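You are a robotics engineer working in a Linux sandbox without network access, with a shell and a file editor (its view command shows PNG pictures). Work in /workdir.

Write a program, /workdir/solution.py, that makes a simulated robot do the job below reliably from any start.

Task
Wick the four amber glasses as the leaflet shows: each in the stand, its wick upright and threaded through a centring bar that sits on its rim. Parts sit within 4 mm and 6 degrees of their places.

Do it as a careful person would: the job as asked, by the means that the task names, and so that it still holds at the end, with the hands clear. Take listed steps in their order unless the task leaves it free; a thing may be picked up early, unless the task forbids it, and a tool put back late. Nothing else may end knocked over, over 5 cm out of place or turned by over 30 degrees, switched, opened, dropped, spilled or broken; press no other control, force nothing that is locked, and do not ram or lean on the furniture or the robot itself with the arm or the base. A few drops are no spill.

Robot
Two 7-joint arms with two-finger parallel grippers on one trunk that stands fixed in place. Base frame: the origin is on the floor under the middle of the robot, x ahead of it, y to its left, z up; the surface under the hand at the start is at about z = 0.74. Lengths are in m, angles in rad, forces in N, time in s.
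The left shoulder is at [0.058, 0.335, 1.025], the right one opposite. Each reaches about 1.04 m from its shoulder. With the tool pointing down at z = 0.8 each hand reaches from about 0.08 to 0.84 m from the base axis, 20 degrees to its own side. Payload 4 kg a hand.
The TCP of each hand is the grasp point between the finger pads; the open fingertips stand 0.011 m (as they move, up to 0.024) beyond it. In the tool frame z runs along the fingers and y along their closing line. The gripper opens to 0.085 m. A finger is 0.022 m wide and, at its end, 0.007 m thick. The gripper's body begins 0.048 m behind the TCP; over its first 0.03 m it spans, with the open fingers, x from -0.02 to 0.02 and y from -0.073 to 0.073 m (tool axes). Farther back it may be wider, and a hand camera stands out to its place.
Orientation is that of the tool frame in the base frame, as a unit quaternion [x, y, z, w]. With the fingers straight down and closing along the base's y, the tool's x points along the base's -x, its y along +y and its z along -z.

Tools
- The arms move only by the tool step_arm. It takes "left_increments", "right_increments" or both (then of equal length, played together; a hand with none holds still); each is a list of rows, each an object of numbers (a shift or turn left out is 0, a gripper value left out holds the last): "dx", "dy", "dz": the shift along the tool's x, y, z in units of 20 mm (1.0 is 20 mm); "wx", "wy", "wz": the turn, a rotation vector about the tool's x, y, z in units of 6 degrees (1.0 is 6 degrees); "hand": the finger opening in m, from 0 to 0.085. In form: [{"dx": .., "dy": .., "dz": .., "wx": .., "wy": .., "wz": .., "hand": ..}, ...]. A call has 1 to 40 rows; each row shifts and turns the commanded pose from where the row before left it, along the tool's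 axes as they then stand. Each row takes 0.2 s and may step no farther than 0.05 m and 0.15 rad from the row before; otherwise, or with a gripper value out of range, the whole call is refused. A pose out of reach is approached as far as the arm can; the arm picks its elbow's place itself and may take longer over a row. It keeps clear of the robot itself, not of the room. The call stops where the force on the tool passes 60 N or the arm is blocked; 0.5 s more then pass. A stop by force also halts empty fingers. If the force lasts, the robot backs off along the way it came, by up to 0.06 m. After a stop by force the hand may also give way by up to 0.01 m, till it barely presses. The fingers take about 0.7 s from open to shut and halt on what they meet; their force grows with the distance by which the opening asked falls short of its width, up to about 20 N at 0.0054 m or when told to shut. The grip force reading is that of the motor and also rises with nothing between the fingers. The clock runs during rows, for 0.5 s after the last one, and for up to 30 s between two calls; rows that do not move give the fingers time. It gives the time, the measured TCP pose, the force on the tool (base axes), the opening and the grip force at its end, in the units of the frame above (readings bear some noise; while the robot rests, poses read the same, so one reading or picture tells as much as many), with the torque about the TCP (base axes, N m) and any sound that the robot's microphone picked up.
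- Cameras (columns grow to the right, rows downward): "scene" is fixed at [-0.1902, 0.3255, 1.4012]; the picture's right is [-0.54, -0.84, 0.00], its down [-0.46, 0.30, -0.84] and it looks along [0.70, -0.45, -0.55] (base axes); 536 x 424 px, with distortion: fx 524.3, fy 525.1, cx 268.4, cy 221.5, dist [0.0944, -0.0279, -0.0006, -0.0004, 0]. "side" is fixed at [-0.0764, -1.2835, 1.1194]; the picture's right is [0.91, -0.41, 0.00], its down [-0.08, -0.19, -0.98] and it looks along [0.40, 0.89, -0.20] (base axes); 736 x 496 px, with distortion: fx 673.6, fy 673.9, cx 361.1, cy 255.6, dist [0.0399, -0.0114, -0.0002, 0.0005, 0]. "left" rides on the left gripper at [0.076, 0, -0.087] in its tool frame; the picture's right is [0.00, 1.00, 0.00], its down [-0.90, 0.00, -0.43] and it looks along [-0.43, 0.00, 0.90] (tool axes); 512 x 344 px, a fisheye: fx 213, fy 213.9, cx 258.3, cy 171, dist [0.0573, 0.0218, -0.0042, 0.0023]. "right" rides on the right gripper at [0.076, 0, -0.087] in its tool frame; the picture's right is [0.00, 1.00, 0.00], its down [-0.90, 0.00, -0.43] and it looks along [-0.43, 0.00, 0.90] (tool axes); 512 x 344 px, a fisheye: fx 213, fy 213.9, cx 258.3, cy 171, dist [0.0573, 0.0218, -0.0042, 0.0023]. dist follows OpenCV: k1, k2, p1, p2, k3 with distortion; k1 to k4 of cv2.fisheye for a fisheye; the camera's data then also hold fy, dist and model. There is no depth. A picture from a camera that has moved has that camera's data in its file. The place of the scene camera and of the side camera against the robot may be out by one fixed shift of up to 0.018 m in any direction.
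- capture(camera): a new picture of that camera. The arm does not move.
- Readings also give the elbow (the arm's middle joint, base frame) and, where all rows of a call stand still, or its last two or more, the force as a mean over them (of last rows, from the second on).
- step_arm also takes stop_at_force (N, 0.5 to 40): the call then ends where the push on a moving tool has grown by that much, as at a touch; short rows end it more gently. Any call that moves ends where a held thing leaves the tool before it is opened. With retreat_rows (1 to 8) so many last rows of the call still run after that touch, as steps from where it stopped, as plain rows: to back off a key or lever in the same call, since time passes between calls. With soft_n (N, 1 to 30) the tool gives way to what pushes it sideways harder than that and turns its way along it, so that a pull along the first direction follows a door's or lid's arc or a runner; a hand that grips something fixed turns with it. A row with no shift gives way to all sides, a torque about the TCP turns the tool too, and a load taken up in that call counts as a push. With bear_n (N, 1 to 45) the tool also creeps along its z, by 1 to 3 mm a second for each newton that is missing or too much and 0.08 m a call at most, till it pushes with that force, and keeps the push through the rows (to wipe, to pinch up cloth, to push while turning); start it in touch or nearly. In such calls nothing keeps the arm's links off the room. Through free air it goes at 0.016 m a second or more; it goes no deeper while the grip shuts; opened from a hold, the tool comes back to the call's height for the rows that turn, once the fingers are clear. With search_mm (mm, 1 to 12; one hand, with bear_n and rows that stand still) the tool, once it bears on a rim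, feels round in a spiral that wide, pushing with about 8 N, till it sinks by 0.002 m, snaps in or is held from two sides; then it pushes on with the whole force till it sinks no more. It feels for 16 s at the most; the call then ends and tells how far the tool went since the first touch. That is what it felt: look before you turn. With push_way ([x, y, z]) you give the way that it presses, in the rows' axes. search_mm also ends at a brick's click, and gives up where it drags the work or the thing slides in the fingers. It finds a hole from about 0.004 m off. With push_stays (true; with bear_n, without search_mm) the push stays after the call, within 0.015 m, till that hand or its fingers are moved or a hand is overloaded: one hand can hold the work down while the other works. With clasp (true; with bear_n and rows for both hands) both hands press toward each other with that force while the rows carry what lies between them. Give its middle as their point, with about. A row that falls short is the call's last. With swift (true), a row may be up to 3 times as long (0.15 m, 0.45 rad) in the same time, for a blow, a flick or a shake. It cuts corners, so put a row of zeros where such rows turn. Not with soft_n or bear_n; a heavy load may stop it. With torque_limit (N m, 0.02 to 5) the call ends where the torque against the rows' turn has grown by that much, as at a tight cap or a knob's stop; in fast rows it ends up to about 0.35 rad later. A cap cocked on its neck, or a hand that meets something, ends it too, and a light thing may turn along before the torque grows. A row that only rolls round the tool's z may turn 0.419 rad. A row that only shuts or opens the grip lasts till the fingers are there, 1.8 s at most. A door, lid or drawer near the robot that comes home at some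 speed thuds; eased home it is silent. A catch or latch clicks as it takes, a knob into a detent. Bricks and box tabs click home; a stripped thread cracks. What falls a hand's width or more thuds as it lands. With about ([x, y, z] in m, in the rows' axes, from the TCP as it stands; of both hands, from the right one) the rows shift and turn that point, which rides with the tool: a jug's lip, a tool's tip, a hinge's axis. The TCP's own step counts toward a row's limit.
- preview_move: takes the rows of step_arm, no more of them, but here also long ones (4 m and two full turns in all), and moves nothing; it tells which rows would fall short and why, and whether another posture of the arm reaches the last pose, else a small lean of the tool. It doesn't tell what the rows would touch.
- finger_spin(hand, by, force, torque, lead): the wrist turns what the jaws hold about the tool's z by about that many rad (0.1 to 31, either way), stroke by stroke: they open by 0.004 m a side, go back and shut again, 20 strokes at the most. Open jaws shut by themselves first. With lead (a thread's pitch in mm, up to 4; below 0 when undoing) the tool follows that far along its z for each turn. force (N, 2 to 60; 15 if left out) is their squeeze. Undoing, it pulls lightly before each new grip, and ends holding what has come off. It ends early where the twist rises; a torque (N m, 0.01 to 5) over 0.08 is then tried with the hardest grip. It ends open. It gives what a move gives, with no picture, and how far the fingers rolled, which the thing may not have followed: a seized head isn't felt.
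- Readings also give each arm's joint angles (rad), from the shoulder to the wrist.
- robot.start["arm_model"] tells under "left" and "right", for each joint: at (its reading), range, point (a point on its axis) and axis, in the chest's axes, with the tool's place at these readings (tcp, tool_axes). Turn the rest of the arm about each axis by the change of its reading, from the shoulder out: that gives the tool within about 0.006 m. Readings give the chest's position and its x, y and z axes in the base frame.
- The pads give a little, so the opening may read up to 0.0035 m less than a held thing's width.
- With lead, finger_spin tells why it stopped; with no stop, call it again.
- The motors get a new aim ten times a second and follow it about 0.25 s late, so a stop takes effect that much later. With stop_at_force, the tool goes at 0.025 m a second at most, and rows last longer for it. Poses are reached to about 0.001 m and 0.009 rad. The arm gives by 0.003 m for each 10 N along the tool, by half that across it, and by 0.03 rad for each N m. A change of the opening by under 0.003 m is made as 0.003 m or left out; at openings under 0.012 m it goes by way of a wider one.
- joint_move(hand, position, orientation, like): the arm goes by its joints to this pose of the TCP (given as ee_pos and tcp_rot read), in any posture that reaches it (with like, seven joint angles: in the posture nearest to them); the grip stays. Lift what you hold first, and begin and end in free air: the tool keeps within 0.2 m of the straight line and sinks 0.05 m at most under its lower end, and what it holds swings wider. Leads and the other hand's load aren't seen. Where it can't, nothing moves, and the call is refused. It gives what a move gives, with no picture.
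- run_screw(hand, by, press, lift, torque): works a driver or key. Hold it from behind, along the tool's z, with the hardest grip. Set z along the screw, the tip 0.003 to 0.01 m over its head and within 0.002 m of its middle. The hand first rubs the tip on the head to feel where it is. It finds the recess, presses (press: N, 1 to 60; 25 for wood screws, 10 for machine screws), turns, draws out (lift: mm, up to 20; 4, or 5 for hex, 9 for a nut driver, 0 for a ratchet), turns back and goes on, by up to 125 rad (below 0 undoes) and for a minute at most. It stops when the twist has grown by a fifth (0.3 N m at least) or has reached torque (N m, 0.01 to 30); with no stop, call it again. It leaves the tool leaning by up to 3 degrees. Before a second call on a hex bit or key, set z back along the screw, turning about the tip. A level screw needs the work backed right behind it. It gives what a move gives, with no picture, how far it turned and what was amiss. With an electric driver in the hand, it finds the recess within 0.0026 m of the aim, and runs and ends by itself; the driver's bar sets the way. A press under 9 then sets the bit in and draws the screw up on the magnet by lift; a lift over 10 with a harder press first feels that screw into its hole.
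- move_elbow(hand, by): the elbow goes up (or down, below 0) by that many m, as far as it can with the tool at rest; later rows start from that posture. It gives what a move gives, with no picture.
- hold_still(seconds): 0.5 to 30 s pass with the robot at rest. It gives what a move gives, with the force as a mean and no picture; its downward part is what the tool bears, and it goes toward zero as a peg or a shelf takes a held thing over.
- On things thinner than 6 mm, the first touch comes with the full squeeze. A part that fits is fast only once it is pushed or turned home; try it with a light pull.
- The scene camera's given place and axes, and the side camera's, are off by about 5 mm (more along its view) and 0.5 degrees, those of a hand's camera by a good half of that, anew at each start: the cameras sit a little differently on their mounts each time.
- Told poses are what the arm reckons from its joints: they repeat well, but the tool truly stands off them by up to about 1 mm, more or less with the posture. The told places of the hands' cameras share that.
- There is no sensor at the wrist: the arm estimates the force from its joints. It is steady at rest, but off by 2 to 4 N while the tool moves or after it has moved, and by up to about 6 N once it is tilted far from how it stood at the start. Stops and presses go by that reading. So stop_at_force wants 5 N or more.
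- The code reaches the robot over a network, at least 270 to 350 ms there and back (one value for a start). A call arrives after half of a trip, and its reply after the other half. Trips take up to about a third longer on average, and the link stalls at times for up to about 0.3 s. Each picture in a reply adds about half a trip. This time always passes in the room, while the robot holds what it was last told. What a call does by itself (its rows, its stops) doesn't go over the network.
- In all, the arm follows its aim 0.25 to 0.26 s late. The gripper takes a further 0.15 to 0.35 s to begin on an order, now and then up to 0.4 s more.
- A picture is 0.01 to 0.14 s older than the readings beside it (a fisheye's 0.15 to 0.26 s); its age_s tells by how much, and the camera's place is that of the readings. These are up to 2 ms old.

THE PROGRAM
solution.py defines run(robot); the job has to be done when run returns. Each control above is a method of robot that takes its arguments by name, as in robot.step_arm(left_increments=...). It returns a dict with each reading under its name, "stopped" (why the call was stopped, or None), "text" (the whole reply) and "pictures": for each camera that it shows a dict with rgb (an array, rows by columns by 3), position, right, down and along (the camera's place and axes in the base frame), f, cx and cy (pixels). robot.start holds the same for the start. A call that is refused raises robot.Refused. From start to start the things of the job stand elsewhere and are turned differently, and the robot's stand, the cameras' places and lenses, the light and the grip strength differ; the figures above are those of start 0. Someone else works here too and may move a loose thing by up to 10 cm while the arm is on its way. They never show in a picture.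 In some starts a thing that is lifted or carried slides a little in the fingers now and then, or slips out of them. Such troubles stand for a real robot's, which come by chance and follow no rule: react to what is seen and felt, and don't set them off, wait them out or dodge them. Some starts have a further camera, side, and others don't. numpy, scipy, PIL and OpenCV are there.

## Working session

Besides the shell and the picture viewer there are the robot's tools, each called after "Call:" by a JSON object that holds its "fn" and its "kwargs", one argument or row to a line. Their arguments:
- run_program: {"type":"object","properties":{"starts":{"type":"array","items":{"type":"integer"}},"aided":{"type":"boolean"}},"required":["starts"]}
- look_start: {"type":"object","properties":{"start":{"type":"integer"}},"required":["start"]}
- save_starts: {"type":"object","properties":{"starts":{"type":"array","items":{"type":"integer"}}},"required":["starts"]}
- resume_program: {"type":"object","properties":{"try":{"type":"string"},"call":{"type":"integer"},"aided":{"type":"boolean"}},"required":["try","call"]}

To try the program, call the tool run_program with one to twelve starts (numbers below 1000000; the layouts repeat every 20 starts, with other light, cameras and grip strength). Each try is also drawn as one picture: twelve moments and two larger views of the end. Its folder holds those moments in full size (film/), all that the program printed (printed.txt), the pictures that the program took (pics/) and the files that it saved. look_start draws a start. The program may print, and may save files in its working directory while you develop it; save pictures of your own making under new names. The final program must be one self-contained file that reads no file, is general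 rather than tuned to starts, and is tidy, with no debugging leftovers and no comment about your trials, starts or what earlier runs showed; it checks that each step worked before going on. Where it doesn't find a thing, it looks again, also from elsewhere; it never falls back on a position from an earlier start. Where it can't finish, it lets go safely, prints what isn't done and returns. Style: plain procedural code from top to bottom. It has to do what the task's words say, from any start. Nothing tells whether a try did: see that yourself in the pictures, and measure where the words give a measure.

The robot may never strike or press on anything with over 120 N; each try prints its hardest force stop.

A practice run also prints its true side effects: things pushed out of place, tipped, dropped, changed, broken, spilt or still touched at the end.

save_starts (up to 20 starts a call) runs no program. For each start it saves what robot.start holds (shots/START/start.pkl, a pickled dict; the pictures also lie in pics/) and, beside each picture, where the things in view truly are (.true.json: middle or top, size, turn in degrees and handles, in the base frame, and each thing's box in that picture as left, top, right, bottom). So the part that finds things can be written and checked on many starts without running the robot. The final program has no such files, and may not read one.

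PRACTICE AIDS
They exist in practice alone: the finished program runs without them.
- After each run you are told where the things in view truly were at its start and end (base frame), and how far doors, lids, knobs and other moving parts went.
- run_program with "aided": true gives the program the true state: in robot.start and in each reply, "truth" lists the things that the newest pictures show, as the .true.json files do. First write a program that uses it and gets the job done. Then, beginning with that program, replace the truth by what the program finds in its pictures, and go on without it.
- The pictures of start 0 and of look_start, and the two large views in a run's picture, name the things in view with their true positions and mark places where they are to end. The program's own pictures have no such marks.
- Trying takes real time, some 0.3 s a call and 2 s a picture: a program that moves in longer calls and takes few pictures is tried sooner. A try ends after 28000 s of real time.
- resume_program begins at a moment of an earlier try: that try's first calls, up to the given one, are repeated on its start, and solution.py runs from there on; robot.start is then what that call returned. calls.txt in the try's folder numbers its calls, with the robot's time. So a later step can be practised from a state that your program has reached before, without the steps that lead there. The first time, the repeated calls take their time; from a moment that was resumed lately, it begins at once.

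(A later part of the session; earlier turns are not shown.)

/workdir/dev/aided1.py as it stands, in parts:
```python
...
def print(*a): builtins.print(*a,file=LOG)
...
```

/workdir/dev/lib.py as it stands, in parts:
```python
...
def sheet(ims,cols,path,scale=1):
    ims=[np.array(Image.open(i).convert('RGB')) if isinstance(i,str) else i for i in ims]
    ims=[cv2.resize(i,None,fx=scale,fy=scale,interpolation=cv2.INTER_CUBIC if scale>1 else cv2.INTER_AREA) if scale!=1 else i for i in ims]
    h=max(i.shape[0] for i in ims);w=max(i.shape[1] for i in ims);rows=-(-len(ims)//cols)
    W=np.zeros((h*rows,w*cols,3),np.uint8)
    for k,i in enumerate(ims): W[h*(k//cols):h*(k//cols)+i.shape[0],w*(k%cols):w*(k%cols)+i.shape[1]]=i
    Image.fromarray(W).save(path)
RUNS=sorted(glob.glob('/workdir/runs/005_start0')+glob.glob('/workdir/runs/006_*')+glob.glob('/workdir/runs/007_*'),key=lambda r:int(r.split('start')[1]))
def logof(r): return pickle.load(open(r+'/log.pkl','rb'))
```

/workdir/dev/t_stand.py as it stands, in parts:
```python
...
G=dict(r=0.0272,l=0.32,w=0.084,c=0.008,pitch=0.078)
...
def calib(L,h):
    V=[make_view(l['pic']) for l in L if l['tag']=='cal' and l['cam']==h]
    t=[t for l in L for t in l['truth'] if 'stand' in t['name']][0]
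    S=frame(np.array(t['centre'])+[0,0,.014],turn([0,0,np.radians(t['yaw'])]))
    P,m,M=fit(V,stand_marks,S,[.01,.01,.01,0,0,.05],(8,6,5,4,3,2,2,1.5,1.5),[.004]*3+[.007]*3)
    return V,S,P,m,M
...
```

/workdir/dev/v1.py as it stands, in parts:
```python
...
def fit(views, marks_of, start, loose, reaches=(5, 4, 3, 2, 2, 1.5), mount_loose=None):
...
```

```bash
cd /workdir; ls; ls dev runs; cat dev/lib.py; cat dev/v1.py; cat dev/t_stand.py
```

```text
dev
pics
runs
shots
solution.py
start0
v
dev:
aided1.py
head.py
lib.py
motion0.py
t_stand.py
v1.py

runs:
002_start18
003_start0
004_start0
005_start0
005_start1
006_start1
006_start4
006_start9
007_start11
007_start12
007_start15
007_start16
007_start17
007_start5
007_start6
007_start8
import numpy as np, cv2, json, pickle, glob
from PIL import Image
from scipy.spatial.transform import Rotation as Rot
def load(path):
    p=json.load(open(path[:-4]+'.json')); p['rgb']=np.array(Image.open(path).convert('RGB'))
    for k in('position','right','down','along','dist'): p[k]=np.array(p[k],float)
    return p
def proj(p,X):
    X=np.asarray(X,float); R=np.array([p['right'],p['down'],p['along']]); c=(X-p['position'])@R.T
    if p['model']=='fisheye':
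        r=np.hypot(c[...,0],c[...,1])+1e-12; t=np.arctan2(r,c[...,2]); k=p['dist']; t2=t*t
        d=t*(1+t2*(k[0]+t2*(k[1]+t2*(k[2]+t2*k[3]))))/r
        return np.stack([p['cx']+p['f']*d*c[...,0],p['cy']+p['fy']*d*c[...,1]],-1)
    x=c[...,0]/c[...,2];y=c[...,1]/c[...,2];k=p['dist'];r2=x*x+y*y;s=1+k[0]*r2+k[1]*r2*r2
    return np.stack([p['cx']+p['f']*(x*s+2*k[2]*x*y+k[3]*(r2+2*x*x)),p['cy']+p['fy']*(y*s+k[2]*(r2+2*y*y)+2*k[3]*x*y)],-1)
def ortho(p,x0,x1,y0,y1,z,res=0.0005):
    xs=np.arange(x1,x0,-res);ys=np.arange(y1,y0,-res)
    X=np.stack(np.broadcast_arrays(xs[:,None],ys[None,:],z),-1)
    uv=proj(p,X).astype(np.float32)
    return cv2.remap(p['rgb'],uv[...,0],uv[...,1],cv2.INTER_CUBIC)
def sheet(ims,cols,path,scale=1):
    ims=[np.array(Image.open(i).convert('RGB')) if isinstance(i,str) else i for i in ims]
    ims=[cv2.resize(i,None,fx=scale,fy=scale,interpolation=cv2.INTER_CUBIC if scale>1 else cv2.INTER_AREA) if scale!=1 else i for i in ims]
    h=max(i.shape[0] for i in ims);w=max(i.shape[1] for i in ims);rows=-(-len(ims)//cols)
    W=np.zeros((h*rows,w*cols,3),np.uint8)
    for k,i in enumerate(ims): W[h*(k//cols):h*(k//cols)+i.shape[0],w*(k%cols):w*(k%cols)+i.shape[1]]=i
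    Image.fromarray(W).save(path)
RUNS=sorted(glob.glob('/workdir/runs/005_start0')+glob.glob('/workdir/runs/006_*')+glob.glob('/workdir/runs/007_*'),key=lambda r:int(r.split('start')[1]))
def logof(r): return pickle.load(open(r+'/log.pkl','rb'))
import cv2
import numpy as np
from scipy.spatial.transform import Rotation

def turn(vector):
    return Rotation.from_rotvec(vector).as_matrix()

def frame(place=(0, 0, 0), axes=np.eye(3)):
    pose = np.eye(4)
    pose[:3, :3], pose[:3, 3] = axes, place
    return pose

def nudge(six):
    return frame(six[:3], turn(six[3:]))

def carry(pose, points):
    return np.asarray(points, float) @ pose[:3, :3].T + pose[:3, 3]

inv = np.linalg.inv

def make_view(picture, mount=np.eye(4)):
    rgb = picture["rgb"].astype(np.float32)
    red, green, blue = cv2.split(cv2.GaussianBlur(rgb, (0, 0), 0.6))
    told = frame(picture["position"], np.column_stack([picture[k] for k in ("right", "down", "along")]))
    told[:3, :3] = Rotation.from_matrix(told[:3, :3]).as_matrix()
    light = (red + green + blue) / 3
    return {"told": told, "pose": told @ mount, "rgb": rgb,
            "focal": np.array([picture["f"], picture["fy"]]), "middle": np.array([picture["cx"], picture["cy"]]),
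            "dist": np.array(picture["dist"], float),
            "pink": (red + blue - 2 * green) / 150,
            "warm": (red - blue) / 100,
            "dark": -np.log(light + 10),
            "amber": 0.4 * np.log(red + 10) - np.log(blue + 10),
            "grey": np.log(blue + 10) - 0.6 * np.log(red + 10)}

def pixels(view, points):
    """camera-frame points -> pixels"""
    off = np.hypot(points[..., 0], points[..., 1]) + 1e-12
    angle = np.arctan2(off, points[..., 2])
    scale = angle * np.polyval(np.r_[view["dist"][::-1], 1], angle ** 2) / off
    return view["middle"] + view["focal"] * points[..., :2] * scale[..., None]

def project(view, points):
    return pixels(view, carry(inv(view["pose"]), points))

def sample(image, uv):
    uv = np.asarray(uv, np.float32)
    flat = uv.reshape(-1, uv.shape[-2], 2)
    out = cv2.remap(image, flat[..., 0], flat[..., 1], cv2.INTER_CUBIC, borderMode=cv2.BORDER_REPLICATE)
    return out.reshape(uv.shape[:-1] + image.shape[2:])

def in_sight(view, uv):
    h, w = view["rgb"].shape[:2]
    return ((uv[..., 0] > 2) & (uv[..., 0] < w - 3) & (uv[..., 1] > 2) & (uv[..., 1] < h - 3)
            & (np.linalg.norm(uv - view["middle"], axis=-1) < 0.48 * w))

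def circle(radius, centre=(0, 0, 0), count=48):
    a = np.arange(count) * 2 * np.pi / count
    return np.column_stack([np.cos(a), np.sin(a), 0 * a]) * radius + centre

def slab(length, width, corner, heights):
    ring = circle(corner, count=24) @ turn([0, 0, 0.13]).T
    ring[:, :2] += np.sign(ring[:, :2]) * [length / 2 - corner, width / 2 - corner]
    return np.vstack([ring + [0, 0, z] for z in heights])

def loop_mark(points, cue, width=0.0):
    return dict(points=points, tangents=np.roll(points, -1, 0) - np.roll(points, 1, 0), inside=points.mean(0), cue=cue, width=width)

def outline_mark(body, eye, cue, count=90):
    rays = body - eye
    ahead = rays.mean(0) / np.linalg.norm(rays.mean(0))
    across = np.linalg.svd(ahead[None])[2][1:]
    flat = rays @ across.T / (rays @ ahead)[:, None]
    order = cv2.convexHull((flat * 1000).astype(np.float32), returnPoints=False)[:, 0]
    order = np.r_[order, order[0]]
    run = np.r_[0, np.cumsum(np.linalg.norm(np.diff(flat[order], axis=0), axis=1))]
    at = (np.arange(count) + 0.5) / count * run[-1]
    piece = np.searchsorted(run, at) - 1
    tangents = np.diff(body[order], axis=0)[piece]
    points = body[order][piece] + tangents * ((at - run[piece]) / np.diff(run)[piece])[:, None]
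    return dict(points=points, tangents=tangents, inside=body.mean(0), cue=cue, width=0.0)

def trace(view, seen_pose, mark, reach):
    """Look across a mark for its edge or line; return points, found pixels, normals, strengths."""
    points = carry(seen_pose, mark["points"])
    uv = pixels(view, points)
    ahead = mark["tangents"] / np.linalg.norm(mark["tangents"], axis=1)[:, None] @ seen_pose[:3, :3].T
    normal = (pixels(view, points + 1e-4 * ahead) - uv)[:, ::-1] * [1, -1]
    normal /= np.linalg.norm(normal, axis=1)[:, None] + 1e-12
    normal *= np.where(np.sum(normal * (uv - pixels(view, carry(seen_pose, mark["inside"]))), 1) < 0, -1, 1)[:, None]
    steps = np.arange(-reach, reach + 0.01, 0.25)
    def read(shift):
        return sample(view[mark["cue"]], uv[:, None] + normal[:, None] * (steps[None, :, None] + np.reshape(shift, (-1, 1, 1))))
    if mark["width"]:
        half = np.maximum(0.5 * mark["width"] * view["focal"][0] / np.linalg.norm(points, axis=1), 0.7)
        answer = (read(-0.4 * half) + read(0.4 * half)) / 2 - np.maximum(read(-half - 1), read(half + 1))
    else:
        answer = read(-0.8) - read(0.8)
    best = np.argmax(answer * (1 - 0.3 * (steps / reach) ** 2), axis=1)
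    row = np.arange(len(uv))
    inner = np.clip(best, 1, len(steps) - 2)
    a, b, c = answer[row, inner - 1], answer[row, inner], answer[row, inner + 1]
    offset = steps[inner] + 0.25 * np.clip(0.5 * (a - c) / np.minimum(a - 2 * b + c, -1e-6), -1, 1)
    strength = np.where((best == inner) & in_sight(view, uv), b, 0)
    return mark["points"], uv + normal * offset[:, None], normal, np.clip(strength / FULL[mark["cue"]] - 0.15, 0, 1)

FULL = {"pink": 0.15, "warm": 0.2, "dark": 0.1, "amber": 0.12, "grey": 0.1}

def fit(views, marks_of, start, loose, reaches=(5, 4, 3, 2, 2, 1.5), mount_loose=None):
    loose = np.r_[loose, mount_loose if mount_loose is not None else np.zeros(6)]
    free = np.flatnonzero(loose)
    values = np.zeros(12)
    def seen(view, values):
        return inv(view["pose"] @ nudge(values[6:])) @ start @ nudge(values[:6])
    for reach in reaches:
        found = []
        for view in views:
            pose = seen(view, values)
            found.append([np.concatenate(part) for part in zip(*[trace(view, pose, mark, reach) for mark in marks_of(inv(pose)[:3, 3])])])
        def misses(values):
            return np.concatenate([np.sum((pixels(view, carry(seen(view, values), points)) - uv) * normal, 1)
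                                   for view, (points, uv, normal, _) in zip(views, found)])
        strength = np.concatenate([f[3] for f in found])
        miss = misses(values)
        slope = np.column_stack([(misses(values + 1e-5 * np.eye(12)[k]) - miss) / 1e-5 for k in free])
        step = np.zeros(len(free))
        for _ in range(6):
            weight = strength / (1 + ((miss + slope @ step) / (0.3 * reach)) ** 2) ** 2
            normal = slope.T * weight @ slope + np.diag(loose[free] ** -2.0)
            step = -np.linalg.solve(normal, slope.T @ (weight * miss) + values[free] / loose[free] ** 2)
        values[free] += step
    miss = miss + slope @ step
    match = float(np.mean(strength * np.exp(-(miss / 0.8) ** 2)))
    fit.debug = found, miss, strength
    return start @ nudge(values[:6]), match, nudge(values[6:])
import sys; sys.path.insert(0,'dev')
from lib import *
from v1 import *
np.set_printoptions(precision=2,suppress=True,linewidth=200)
G=dict(r=0.0272,l=0.32,w=0.084,c=0.008,pitch=0.078)
def stand_marks(eye):
    return [outline_mark(slab(G['l'],G['w'],G['c'],(0,-0.028)),eye,'warm',120)]+[loop_mark(circle(G['r'],(k*G['pitch'],0,0)),'dark') for k in(-1.5,-.5,.5,1.5)]
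def calib(L,h):
    V=[make_view(l['pic']) for l in L if l['tag']=='cal' and l['cam']==h]
    t=[t for l in L for t in l['truth'] if 'stand' in t['name']][0]
    S=frame(np.array(t['centre'])+[0,0,.014],turn([0,0,np.radians(t['yaw'])]))
    P,m,M=fit(V,stand_marks,S,[.01,.01,.01,0,0,.05],(8,6,5,4,3,2,2,1.5,1.5),[.004]*3+[.007]*3)
    return V,S,P,m,M
if __name__=='__main__':
  for r in RUNS:
    L=logof(r)
    for h in('right','left'):
        V,S,P,m,M=calib(L,h)
        f,miss,st=fit.debug; mm=miss.reshape(len(V),-1); ss=st.reshape(len(V),-1)
        med=lambda a,b:np.median(mm[:,a:b][ss[:,a:b]>.5])
        print(r[-7:],h[0],'stand err',(P[:3,3]-S[:3,3])*1e3,round(np.degrees(Rotation.from_matrix(P[:3,:3]@S[:3,:3].T).as_rotvec()[2]),2),'match %.2f'%m,'mount',M[:3,3]*1e3,np.degrees(Rotation.from_matrix(M[:3,:3]).as_rotvec()),'res %.2f %.2f rms %.2f'%(med(0,120),med(120,999),np.sqrt(np.average(np.minimum(miss**2,1),weights=st))))
```

```bash
cd /workdir; cat dev/aided1.py
```

```text
import numpy as np, pickle, time, json, cv2
from scipy.spatial.transform import Rotation as Rot
import builtins
LOG=open('dev_log.txt','w')
def print(*a): builtins.print(*a,file=LOG)
DOWN=Rot.from_quat([0,1,0,0]).as_matrix()
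SH={'left':np.array([0.058,0.335,1.025]),'right':np.array([0.058,-0.335,1.025])}
def turn(v): return Rot.from_rotvec(v).as_matrix()
def pose(p,R=np.eye(3)):
    T=np.eye(4);T[:3,:3]=R;T[:3,3]=p;return T
def down(yaw,pitch=0,roll=0):
    return turn([0,0,np.radians(yaw)])@DOWN@turn([0,np.radians(pitch),0])@turn([np.radians(roll),0,0])
def split(hand,T):
    z=T[:3,2]; ax=np.cross([0,0,-1],z); s=np.linalg.norm(ax)
    sw=ax/(s+1e-12)*np.arctan2(s,-z[2])
    Rz=turn(-sw)@T[:3,:3]@DOWN.T; yaw=np.arctan2(Rz[1,0],Rz[0,0])
    w=T[:3,3]-0.31*z-SH[hand]; az=np.arctan2(w[1],w[0])
    mid=az+(2.6 if hand=='left' else -2.6)
    return sw,mid+(yaw-mid+np.pi)%(2*np.pi)-np.pi
class Dev:
    def __init__(s,robot):
        s.robot=robot; s.log=[]; s.last=robot.start; s.truth={}
        s.yaw={h:split(h,s.tcp(h))[1] for h in SH}; s.n=0
    def tcp(s,h): return pose(s.last[h+'_ee_pos'],Rot.from_quat(s.last[h+'_tcp_rot']).as_matrix())
    def rows(s,h,targets,step=0.035):
        A=s.tcp(h); sw0,y0=split(h,A); y0+=2*np.pi*round((s.yaw[h]-y0)/(2*np.pi)); rows=[]
        for B in targets:
            sw1,y1=split(h,B); p0=A[:3,3].copy()
            n=max(1,int(np.ceil(max(np.linalg.norm(B[:3,3]-p0)/step,(abs(y1-y0)+np.linalg.norm(sw1-sw0))/0.145))))
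            for k in range(1,n+1):
                t=k/n; C=pose(p0+(B[:3,3]-p0)*t,turn(sw0+(sw1-sw0)*t)@turn([0,0,y0+(y1-y0)*t])@DOWN)
                d=np.linalg.inv(A)@C; v=np.r_[d[:3,3]/0.02,np.degrees(Rot.from_matrix(d[:3,:3]).as_rotvec())/6]
                rows.append((dict(zip(('dx','dy','dz','wx','wy','wz'),map(float,v))),y0+(y1-y0)*t)); A=C
            sw0,y0=sw1,y1
        return rows
    def ok(s,h,*targets):
        r=s.robot.preview_move(**{h+'_increments':[x for x,_ in s.rows(h,targets,0.045)][:40]})
        return r['text']
    def move(s,h,*targets,grip=None,step=0.035,still=0,**kw):
        rows=s.rows(h,targets,step) if targets else []
        rows+=[({'dx':0.0},rows[-1][1] if rows else s.yaw[h]) for _ in range(still)]
        if grip is not None:
            for r,_ in rows: r['hand']=grip
        for i in range(0,len(rows),40):
            part=rows[i:i+40]
            r=s.robot.step_arm(**{h+'_increments':[x for x,_ in part]},**kw); s.last=r; s.n+=1
            y=split(h,s.tcp(h))[1]; ref=(s.yaw[h]+part[-1][1])/2 if r['stopped'] else part[-1][1]
            s.yaw[h]=y+2*np.pi*round((ref-y)/(2*np.pi))
            if r['stopped']: break
        T=s.tcp(h); B=targets[-1] if targets else T
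        print(s.n,h[0],np.round(B[:3,3],4),round(np.degrees(s.yaw[h])),'err',np.round((T[:3,3]-B[:3,3])*1000,1),round(np.degrees(Rot.from_matrix(T[:3,:3]@B[:3,:3].T).magnitude()),1),'F',r[h+'_wrist_force'],'w',r[h+'_width'],r[h+'_gripper_force'],'q',np.round(r[h+'_joint angles'],1),r['clock'])
        t=r['text'].split('chest axes')[1].split('\n')[1:]
        extra={k:v for k,v in r.items() if k not in s.robot.start and 'allow' not in k and 'stopped' not in k}
        extra={k:v for k,v in extra.items() if 'mean' not in k}
        if t or extra: print('   >>',[x[:150].replace('; the commanded pose now lies on the row','') for x in t],extra)
        if any('out of reach' in k for k in extra) and np.linalg.norm(T[:3,3]-B[:3,3])>0.01: raise RuntimeError('short')
        return r
    def cap(s,c,tag=''):
        r=s.robot.capture(camera=c); s.n+=1
        p=dict(r['pictures'][c])
        s.log.append(dict(tag=tag,cam=c,n=s.n,pic=p,truth=r.get('truth'),last={k:v for k,v in s.last.items() if k not in('pictures','truth','text')}))
        return r
    def save(s): pickle.dump(s.log,open('log.pkl','wb'))
def job(D):
    robot=D.robot; move,cap=D.move,D.cap
    W={n:[t for t in robot.start['truth'] if t['name']==n] for n in('amber glass','long wick','centring bar','pouring stand')}
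    def see(h,tag):
        r=cap(h,tag)
        for n in W:
            L=[t for t in r['truth'] if t['name']==n]; old=list(W[n]); new=[]
            for t in L:
                m=[o for o in old if np.linalg.norm(np.subtract(o['centre'],t['centre']))<0.0025]
                if m: old.remove(m[0]); W[n][W[n].index(m[0])]=t
                else: new.append(t)
            for t in new:
                if old:
                    o=min(old,key=lambda o:np.linalg.norm(np.subtract(o['centre'],t['centre']))); old.remove(o); W[n][W[n].index(o)]=t
                    print('      changed',tag,n,o['centre'],'->',t['centre'],t['yaw'],t['tilt'])
                else: W[n].append(t)
    def near(n,p): return min(W[n],key=lambda t:np.linalg.norm(np.subtract(t['centre'],p)))
    def pockets():
        t=W['pouring stand'][0]; a=np.radians(t['yaw'])
        return [np.array(t['centre'][:2])+k*0.078*np.array([np.cos(a),np.sin(a)]) for k in(-1.5,-.5,.5,1.5)]
    def at(xy,z,R): return pose([xy[0],xy[1],z],R)
    def up(h,z):
        T=D.tcp(h); T[2,3]=max(z,T[2,3]); return T
    def lean(h,xy,yaw):
        v=np.array(xy[:2])-SH[h][:2]; d=np.linalg.norm(v); a=max(0,0.25-d)/0.31
        return turn(np.array([-v[1],v[0],0])/d*a)@down(yaw)
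    PARK={'left':pose([0.38,0.28,1.05],down(180)),'right':pose([0.40,-0.48,1.05],down(-150))}
    for h,p,like in(('right',[0.47,-0.42,1.02],[-0.2,0.35,0,1.6,0,1.2,0.2]),('left',[0.47,0.17,1.02],[0.38,0.4,0,1.55,0,1.2,-0.38])):
        r=robot.joint_move(hand=h,position=p,orientation=[1,0,0,0],like=like); D.last=r; D.n+=1
        D.yaw[h]=np.pi if h=='left' else -np.pi
        print('joint_move',r[h+'_ee_pos'],r[h+'_joint angles'],r[h+'_wrist_force'],r['clock'],r['text'].split('chest axes')[1].split('\n')[1:])
        see(h,'survey')
    c=np.array(W['pouring stand'][0]['centre'])
    for dy,z,R in((0.08,.87,down(165)),(0.08,.87,down(90,-25)),(0.08,.87,down(0))):
        move('left',at(c+[0,dy,0],z,R)); see('left','cal')
    move('left',up('left',0.95),PARK['left'])
    move('right',pose([0.47,-0.13,1.02],down(-180))); see('right','survey')
    for dy,z,R in((0,.87,down(-180)),(0,.87,down(-90,-25)),(0,.87,down(0)),(0,.87,down(0,25)),(-0.03,.88,down(-90))):
        move('right',at(c+[0,dy,0],z,R)); see('right','cal')
    cur='right'
    def use(h):
        nonlocal cur
        if h!=cur: move(cur,up(cur,0.95),PARK[cur]); cur=h
    def held(h,n,lo):
        return D.last[h+'_width']>lo and np.linalg.norm(np.subtract(near(n,D.tcp(h)[:3,3])['centre'],D.tcp(h)[:3,3]))<0.07
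    def placed(t): return min(np.linalg.norm(t['centre'][:2]-p) for p in pockets())<0.01
    for it in range(7):
        todo=[t for t in W['amber glass'] if not placed(t) and t['tilt']<5]
        if not todo: break
        g=min(todo,key=lambda t:t['centre'][1])
        free=[p for p in pockets() if np.linalg.norm(near('amber glass',[*p,.79])['centre'][:2]-p)>0.01]
        h='right' if np.linalg.norm(g['centre'][:2]-SH['right'][:2])<0.66 and (g['centre'][1]<0.06 or len(free)>2) else 'left'; use(h)
        P=free[-1] if h=='right' else free[0]
        others=[t['centre'] for t in W['amber glass'] if t is not g]
        def clear(y):
            v=down(y)[:2,1]*0.045
            return min(0.08,min(np.linalg.norm(np.array(g['centre'][:2])+s*v-o[:2]) for s in(1,-1) for o in others))-abs(abs(y)-90)*1e-5
        yaw=max([(1 if h=='left' else -1)*y for y in range(15,180,15)],key=clear); R=down(yaw)
        move(h,up(h,0.87),at(g['centre'],0.87,R),grip=0.08); see(h,'glass')
        g2=near('amber glass',g['centre'])
        if np.linalg.norm(np.subtract(g2['centre'],g['centre']))>0.003: continue
        r=move(h,at(g['centre'],g['centre'][2]+0.019,R),step=0.015); see(h,'glass_low')
        move(h,grip=0.044,still=2)
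        Rp=down(90 if h=='left' else -90)
        r=move(h,up(h,0.875),at(P,0.875,Rp),at(P,0.835,Rp)); see(h,'gheld')
        if not held(h,'amber glass',0.047): print('LOST glass'); cap('scene','lost'); move(h,up(h,0.9),grip=0.08); see(h,'lost'); continue
        t=near('amber glass',D.tcp(h)[:3,3]); off=np.array(t['centre'])-D.tcp(h)[:3,3]; print('   inhand',np.round(off*1000,1),t['tilt'])
        P=min(pockets(),key=lambda p:np.linalg.norm(p-P))
        move(h,at(P-off[:2],0.808-off[2],Rp))
        move(h,at(P-off[:2],0.787-off[2],Rp),step=0.004,stop_at_force=8)
        if D.tcp(h)[2,3]+off[2]>0.797:
            print('NOT IN'); move(h,still=2,bear_n=8,search_mm=4)
        move(h,grip=0.07,still=2)
        move(h,up(h,0.87)); see(h,'gplaced')
    use('right'); h='right'
    for it in range(7):
        todo=[t for t in W['long wick'] if not placed(t) and t['tilt']<5]
        free=[p for p in pockets() if np.linalg.norm(near('long wick',[*p,.81])['centre'][:2]-p)>0.01 and np.linalg.norm(near('amber glass',[*p,.79])['centre'][:2]-p)<0.01]
        if not todo or not free: break
        w=max(todo,key=lambda t:t['centre'][1]); P=free[0]; R=down(-20)
        move(h,up(h,0.9),at(w['centre'],0.9,down(-90)),grip=0.04); see(h,'wick')
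        move(h,at(w['centre'],0.875,R)); see(h,'wick')
        if np.linalg.norm(np.subtract(near('long wick',w['centre'])['centre'],w['centre']))>0.003: continue
        move(h,at(w['centre'],w['centre'][2]+0.039,R),step=0.015)
        move(h,grip=0.0,still=3)
        move(h,up(h,0.95),at(P,0.95,down(0)),at(P,0.92,down(0))); see(h,'wheld')
        if not held(h,'long wick',0.0015): print('LOST wick'); cap('scene','lost'); move(h,up(h,0.92),grip=0.08); see(h,'lost'); continue
        t=near('long wick',D.tcp(h)[:3,3]); off=np.array(t['centre'])-D.tcp(h)[:3,3]; print('   inhand',np.round(off*1000,1),t['tilt'])
        move(h,at(P-off[:2],0.822-off[2],down(0)))
        move(h,at(P-off[:2],0.809-off[2],down(0)),step=0.003,stop_at_force=5)
        move(h,grip=0.03,still=3)
        move(h,up(h,0.895)); see(h,'wplaced')
        move(h,at(P,0.895,down(-90))); see(h,'wplaced')
    for it in range(7):
        todo=[t for t in W['centring bar'] if not placed(t) and t['tilt']<5]
        free=[p for p in pockets() if np.linalg.norm(near('centring bar',[*p,.82])['centre'][:2]-p)>0.01 and np.linalg.norm(near('long wick',[*p,.81])['centre'][:2]-p)<0.01]
        if not todo or not free: break
        b=max(todo,key=lambda t:t['centre'][1]); P=free[0]
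        yaw=(b['yaw']+170)%180-170
        if b['centre'][0]>c[0]+0.04 or (yaw>-80 and 0): yaw=b['yaw']%180-180 if abs(b['yaw']%180-90)>1 else -90
        R=lean(h,b['centre'],yaw)
        move(h,up(h,0.9),at(b['centre'],0.9,R),grip=0.035); see(h,'bar')
        move(h,at(b['centre'],0.82,R)); see(h,'bar')
        if np.linalg.norm(np.subtract(near('centring bar',b['centre'])['centre'],b['centre']))>0.003: continue
        move(h,pose(np.array(b['centre'])+[0,0,-0.0015]-R[:,2]*0.024,R),step=0.015)
        move(h,grip=0.008,still=3)
        move(h,up(h,0.9),at(P,0.9,down(0))); see(h,'bheld')
        if not held(h,'centring bar',0.012): print('LOST bar'); cap('scene','lost'); move(h,up(h,0.9),grip=0.08); see(h,'lost'); continue
        t=near('centring bar',D.tcp(h)[:3,3]); off=np.array(t['centre'])-D.tcp(h)[:3,3]; print('   inhand',np.round(off*1000,1),t['tilt'],t['yaw'])
        tip=np.array(near('long wick',[*P,.81])['centre'][:2])
        move(h,at(tip-off[:2],0.862-off[2],down(0)))
        r=move(h,at(tip-off[:2],0.84-off[2],down(0)),at(P-off[:2],0.832-off[2],down(0)),at(P-off[:2],0.817-off[2],down(0)),step=0.004,stop_at_force=6)
        print('   bar centre z',D.tcp(h)[2,3]+off[2])
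        move(h,grip=0.026,still=3)
        move(h,up(h,0.895)); see(h,'bplaced')
    move(h,up(h,0.97),at(c,0.97,down(0)),grip=0.085); see(h,'end')
    for n in []: print(n,[(t['centre'],t['yaw'],t['tilt']) for t in W[n]])
def run(robot):
    D=Dev(robot)
    try: job(D)
    finally: D.save(); LOG.close()
```

```bash
cd /workdir; python -c "
import sys; sys.path.insert(0,'dev')
from lib import *
L=logof('runs/007_start8')
print([(l['tag'],l['cam'][0]) for l in L])
print(L[3]['truth'][0:12])
print({k:(v if k!='rgb' else v.shape) for k,v in L[3]['pic'].items()})
sheet([l['pic']['rgb'] for l in L if l['tag'] in('survey','cal')],3,'v/a.png')
"
```

```text
[('survey', 'r'), ('survey', 'l'), ('cal', 'l'), ('cal', 'l'), ('cal', 'l'), ('survey', 'r'), ('cal', 'r'), ('cal', 'r'), ('cal', 'r'), ('cal', 'r'), ('cal', 'r'), ('glass', 'r'), ('glass_low', 'r'), ('gheld', 'r'), ('gplaced', 'r'), ('glass', 'r'), ('glass_low', 'r'), ('gheld', 'r'), ('gplaced', 'r'), ('glass', 'l'), ('glass_low', 'l'), ('gheld', 'l'), ('gplaced', 'l'), ('glass', 'l'), ('glass_low', 'l'), ('gheld', 'l'), ('gplaced', 'l'), ('wick', 'r'), ('wick', 'r'), ('wheld', 'r'), ('wplaced', 'r'), ('wplaced', 'r'), ('wick', 'r'), ('wick', 'r'), ('wheld', 'r'), ('wplaced', 'r'), ('wplaced', 'r'), ('wick', 'r'), ('wick', 'r'), ('wheld', 'r'), ('wplaced', 'r'), ('wplaced', 'r'), ('wick', 'r'), ('wick', 'r'), ('wheld', 'r'), ('wplaced', 'r'), ('wplaced', 'r'), ('bar', 'r'), ('bar', 'r'), ('bheld', 'r'), ('bplaced', 'r'), ('bar', 'r'), ('bar', 'r'), ('bheld', 'r'), ('bplaced', 'r'), ('bar', 'r'), ('bar', 'r'), ('bheld', 'r'), ('bplaced', 'r'), ('bar', 'r'), ('bar', 'r'), ('bheld', 'r'), ('bplaced', 'r'), ('end', 'r')]
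[{'name': 'amber glass', 'centre': [0.299, 0.137, 0.777], 'size': [0.052, 0.052, 0.055], 'yaw': -29.0, 'tilt': 0, 'foot_top_z': [0.749, 0.804]}, {'name': 'long wick', 'centre': [0.503, -0.385, 0.792], 'size': [0.02, 0.02, 0.086], 'yaw': -90.0, 'tilt': 0, 'foot_top_z': [0.749, 0.834]}, {'name': 'centring bar', 'centre': [0.276, -0.27, 0.756], 'size': [0.064, 0.016, 0.014], 'yaw': -168.0, 'tilt': 0, 'foot_top_z': [0.749, 0.763]}, {'name': 'amber glass', 'centre': [0.431, 0.193, 0.777], 'size': [0.052, 0.052, 0.055], 'yaw': -152.0, 'tilt': 0, 'foot_top_z': [0.749, 0.804]}, {'name': 'long wick', 'centre': [0.503, -0.46, 0.792], 'size': [0.02, 0.02, 0.086], 'yaw': -90.0, 'tilt': 0, 'foot_top_z': [0.749, 0.834]}, {'name': 'centring bar', 'centre': [0.266, -0.07, 0.756], 'size': [0.064, 0.016, 0.014], 'yaw': 157.0, 'tilt': 0, 'foot_top_z': [0.749, 0.763]}, {'name': 'amber glass', 'centre': [0.299, -0.003, 0.777], 'size': [0.052, 0.052, 0.055], 'yaw': 170.0, 'tilt': 0, 'foot_top_z': [0.749, 0.804]}, {'name': 'long wick', 'centre': [0.433, -0.385, 0.792], 'size': [0.02, 0.02, 0.086], 'yaw': -90.0, 'tilt': 0, 'foot_top_z': [0.749, 0.834]}, {'name': 'centring bar', 'centre': [0.297, -0.406, 0.756], 'size': [0.064, 0.016, 0.014], 'yaw': 24.0, 'tilt': 0, 'foot_top_z': [0.749, 0.763]}, {'name': 'amber glass', 'centre': [0.347, -0.113, 0.777], 'size': [0.052, 0.052, 0.055], 'yaw': -54.0, 'tilt': 0, 'foot_top_z': [0.749, 0.804]}, {'name': 'long wick', 'centre': [0.433, -0.46, 0.792], 'size': [0.02, 0.02, 0.086], 'yaw': -90.0, 'tilt': 0, 'foot_top_z': [0.749, 0.834]}, {'name': 'centring bar', 'centre': [0.322, -0.554, 0.756], 'size': [0.064, 0.016, 0.014], 'yaw': -113.0, 'tilt': 0, 'foot_top_z': [0.749, 0.763]}]
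{'position': array([ 0.4686, -0.1965,  0.9184]), 'right': array([-1.0e+00, -1.3e-03,  6.0e-04]), 'down': array([-3.000e-04,  6.419e-01,  7.668e-01]), 'along': array([-0.0014,  0.7668, -0.6419]), 'f': 213.0, 'cx': 258.3, 'cy': 171.0, 'fy': 213.9, 'dist': array([ 0.0573,  0.0218, -0.0042,  0.0023]), 'model': 'fisheye', 'age_s': 0.231, 'rgb': (344, 512, 3)}
```

View /workdir/v/a.png

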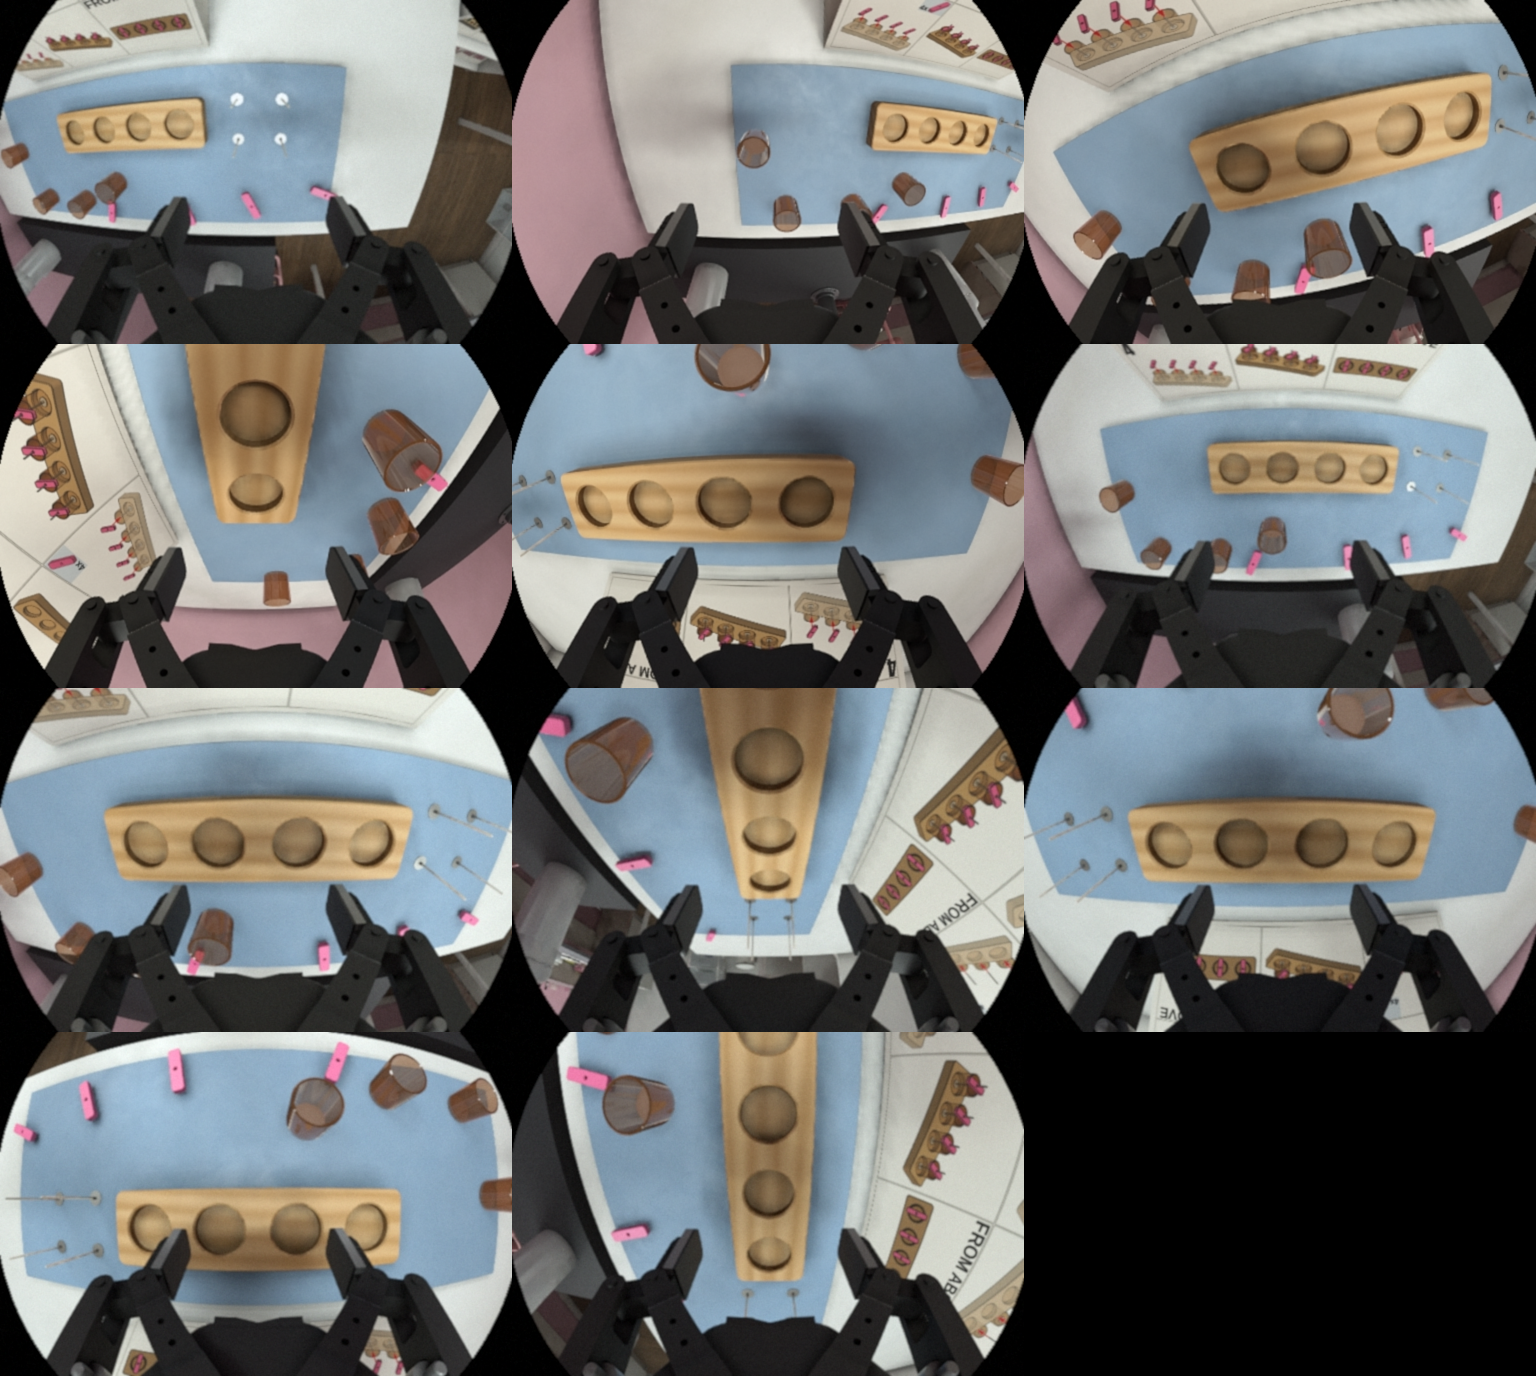

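```bash
cd /workdir; cat > dev/t_geo.py <<'E'
import sys; sys.path.insert(0,'dev')
from t_stand import *
Ls=[logof(r) for r in RUNS]
Ls=[[l for l in L if l['tag']=='cal'] for L in Ls]
def score():
    out=[]
    for L in Ls:
        V,S,P,m,M=calib(L,'right')
        f,miss,st=fit.debug; mm=miss.reshape(len(V),-1); ss=st.reshape(len(V),-1)
        med=lambda a,b:np.median(mm[:,a:b][ss[:,a:b]>.5])
        out.append(np.r_[m,(P[:3,3]-S[:3,3])*1e3,M[:3,3]*1e3,np.degrees(Rotation.from_matrix(M[:3,:3]).as_rotvec()),med(0,120),med(120,999)])
    out=np.array(out); print(G,'\n  ',out.mean(0),'\n  ',out.std(0))
for r in(.0272,.0277,.0282,.0287):
    G['r']=r; score()
E
time python dev/t_geo.py
```

```text
{'r': 0.0272, 'l': 0.32, 'w': 0.084, 'c': 0.008, 'pitch': 0.078} 
   [ 0.48  0.09  0.16 -0.44  0.41 -0.15 -2.05 -0.26  0.09  0.04  0.    0.69] 
   [0.01 0.54 0.49 0.64 2.05 1.51 2.93 0.15 0.15 0.13 0.05 0.13]
{'r': 0.0277, 'l': 0.32, 'w': 0.084, 'c': 0.008, 'pitch': 0.078} 
   [ 0.45  0.11 -0.4  -1.19  0.41 -0.41 -2.29 -0.29  0.08  0.05 -0.12  0.69] 
   [0.01 0.54 0.94 0.96 2.06 1.47 3.4  0.21 0.15 0.17 0.06 0.11]
{'r': 0.0282, 'l': 0.32, 'w': 0.084, 'c': 0.008, 'pitch': 0.078} 
   [ 0.42  0.08 -1.29 -1.43  0.44 -0.63 -2.56 -0.34  0.08  0.03 -0.16  0.72] 
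   [0.01 0.55 1.14 0.65 1.95 1.53 3.04 0.16 0.1  0.16 0.03 0.09]
{'r': 0.0287, 'l': 0.32, 'w': 0.084, 'c': 0.008, 'pitch': 0.078} 
   [ 0.39  0.09 -2.11 -1.18  0.47 -0.48 -2.4  -0.33  0.07  0.03 -0.09  0.72] 
   [0.01 0.53 1.52 0.6  1.9  1.51 3.19 0.17 0.13 0.17 0.03 0.1 ]
real	0m9.358s
user	0m8.530s
sys	0m0.893s
```

```bash
cd /workdir; python -c "
import sys; sys.path.insert(0,'dev')
from lib import *
L=logof('runs/004_start0')
print([(l['tag'],l['cam'][0]) for l in L])
L=logof('runs/007_start8')
C=[l for l in L if l['tag']=='cal']
sheet([C[1]['pic']['rgb'][0:200,170:350],C[3]['pic']['rgb'][60:260,90:270]],2,'v/a.png',4)
"
```

```text
[('cal', 'r'), ('cal', 'r'), ('cal', 'r'), ('cal', 'r'), ('cal', 'r'), ('cal', 'r'), ('glass', 'r'), ('glass', 'r'), ('glass', 'r'), ('gheld', 'r'), ('gheld', 'r'), ('', 's'), ('gheld', 'r'), ('gplaced', 'r'), ('wick', 'r'), ('wick', 'r'), ('wick', 'r'), ('wheld', 'r'), ('wheld', 'r'), ('wheld', 'r'), ('wheld', 'r'), ('wheld', 'r'), ('', 's'), ('wplaced', 'r'), ('wplaced', 'r'), ('bar', 'r'), ('bar', 'r'), ('bar', 'r'), ('bar', 'r'), ('bheld', 'r'), ('bheld', 'r'), ('bheld', 'r'), ('', 's'), ('bheld', 'r'), ('bheld', 'r'), ('bplaced', 'r'), ('bplaced', 'r'), ('bplaced', 'r'), ('', 's')]
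```

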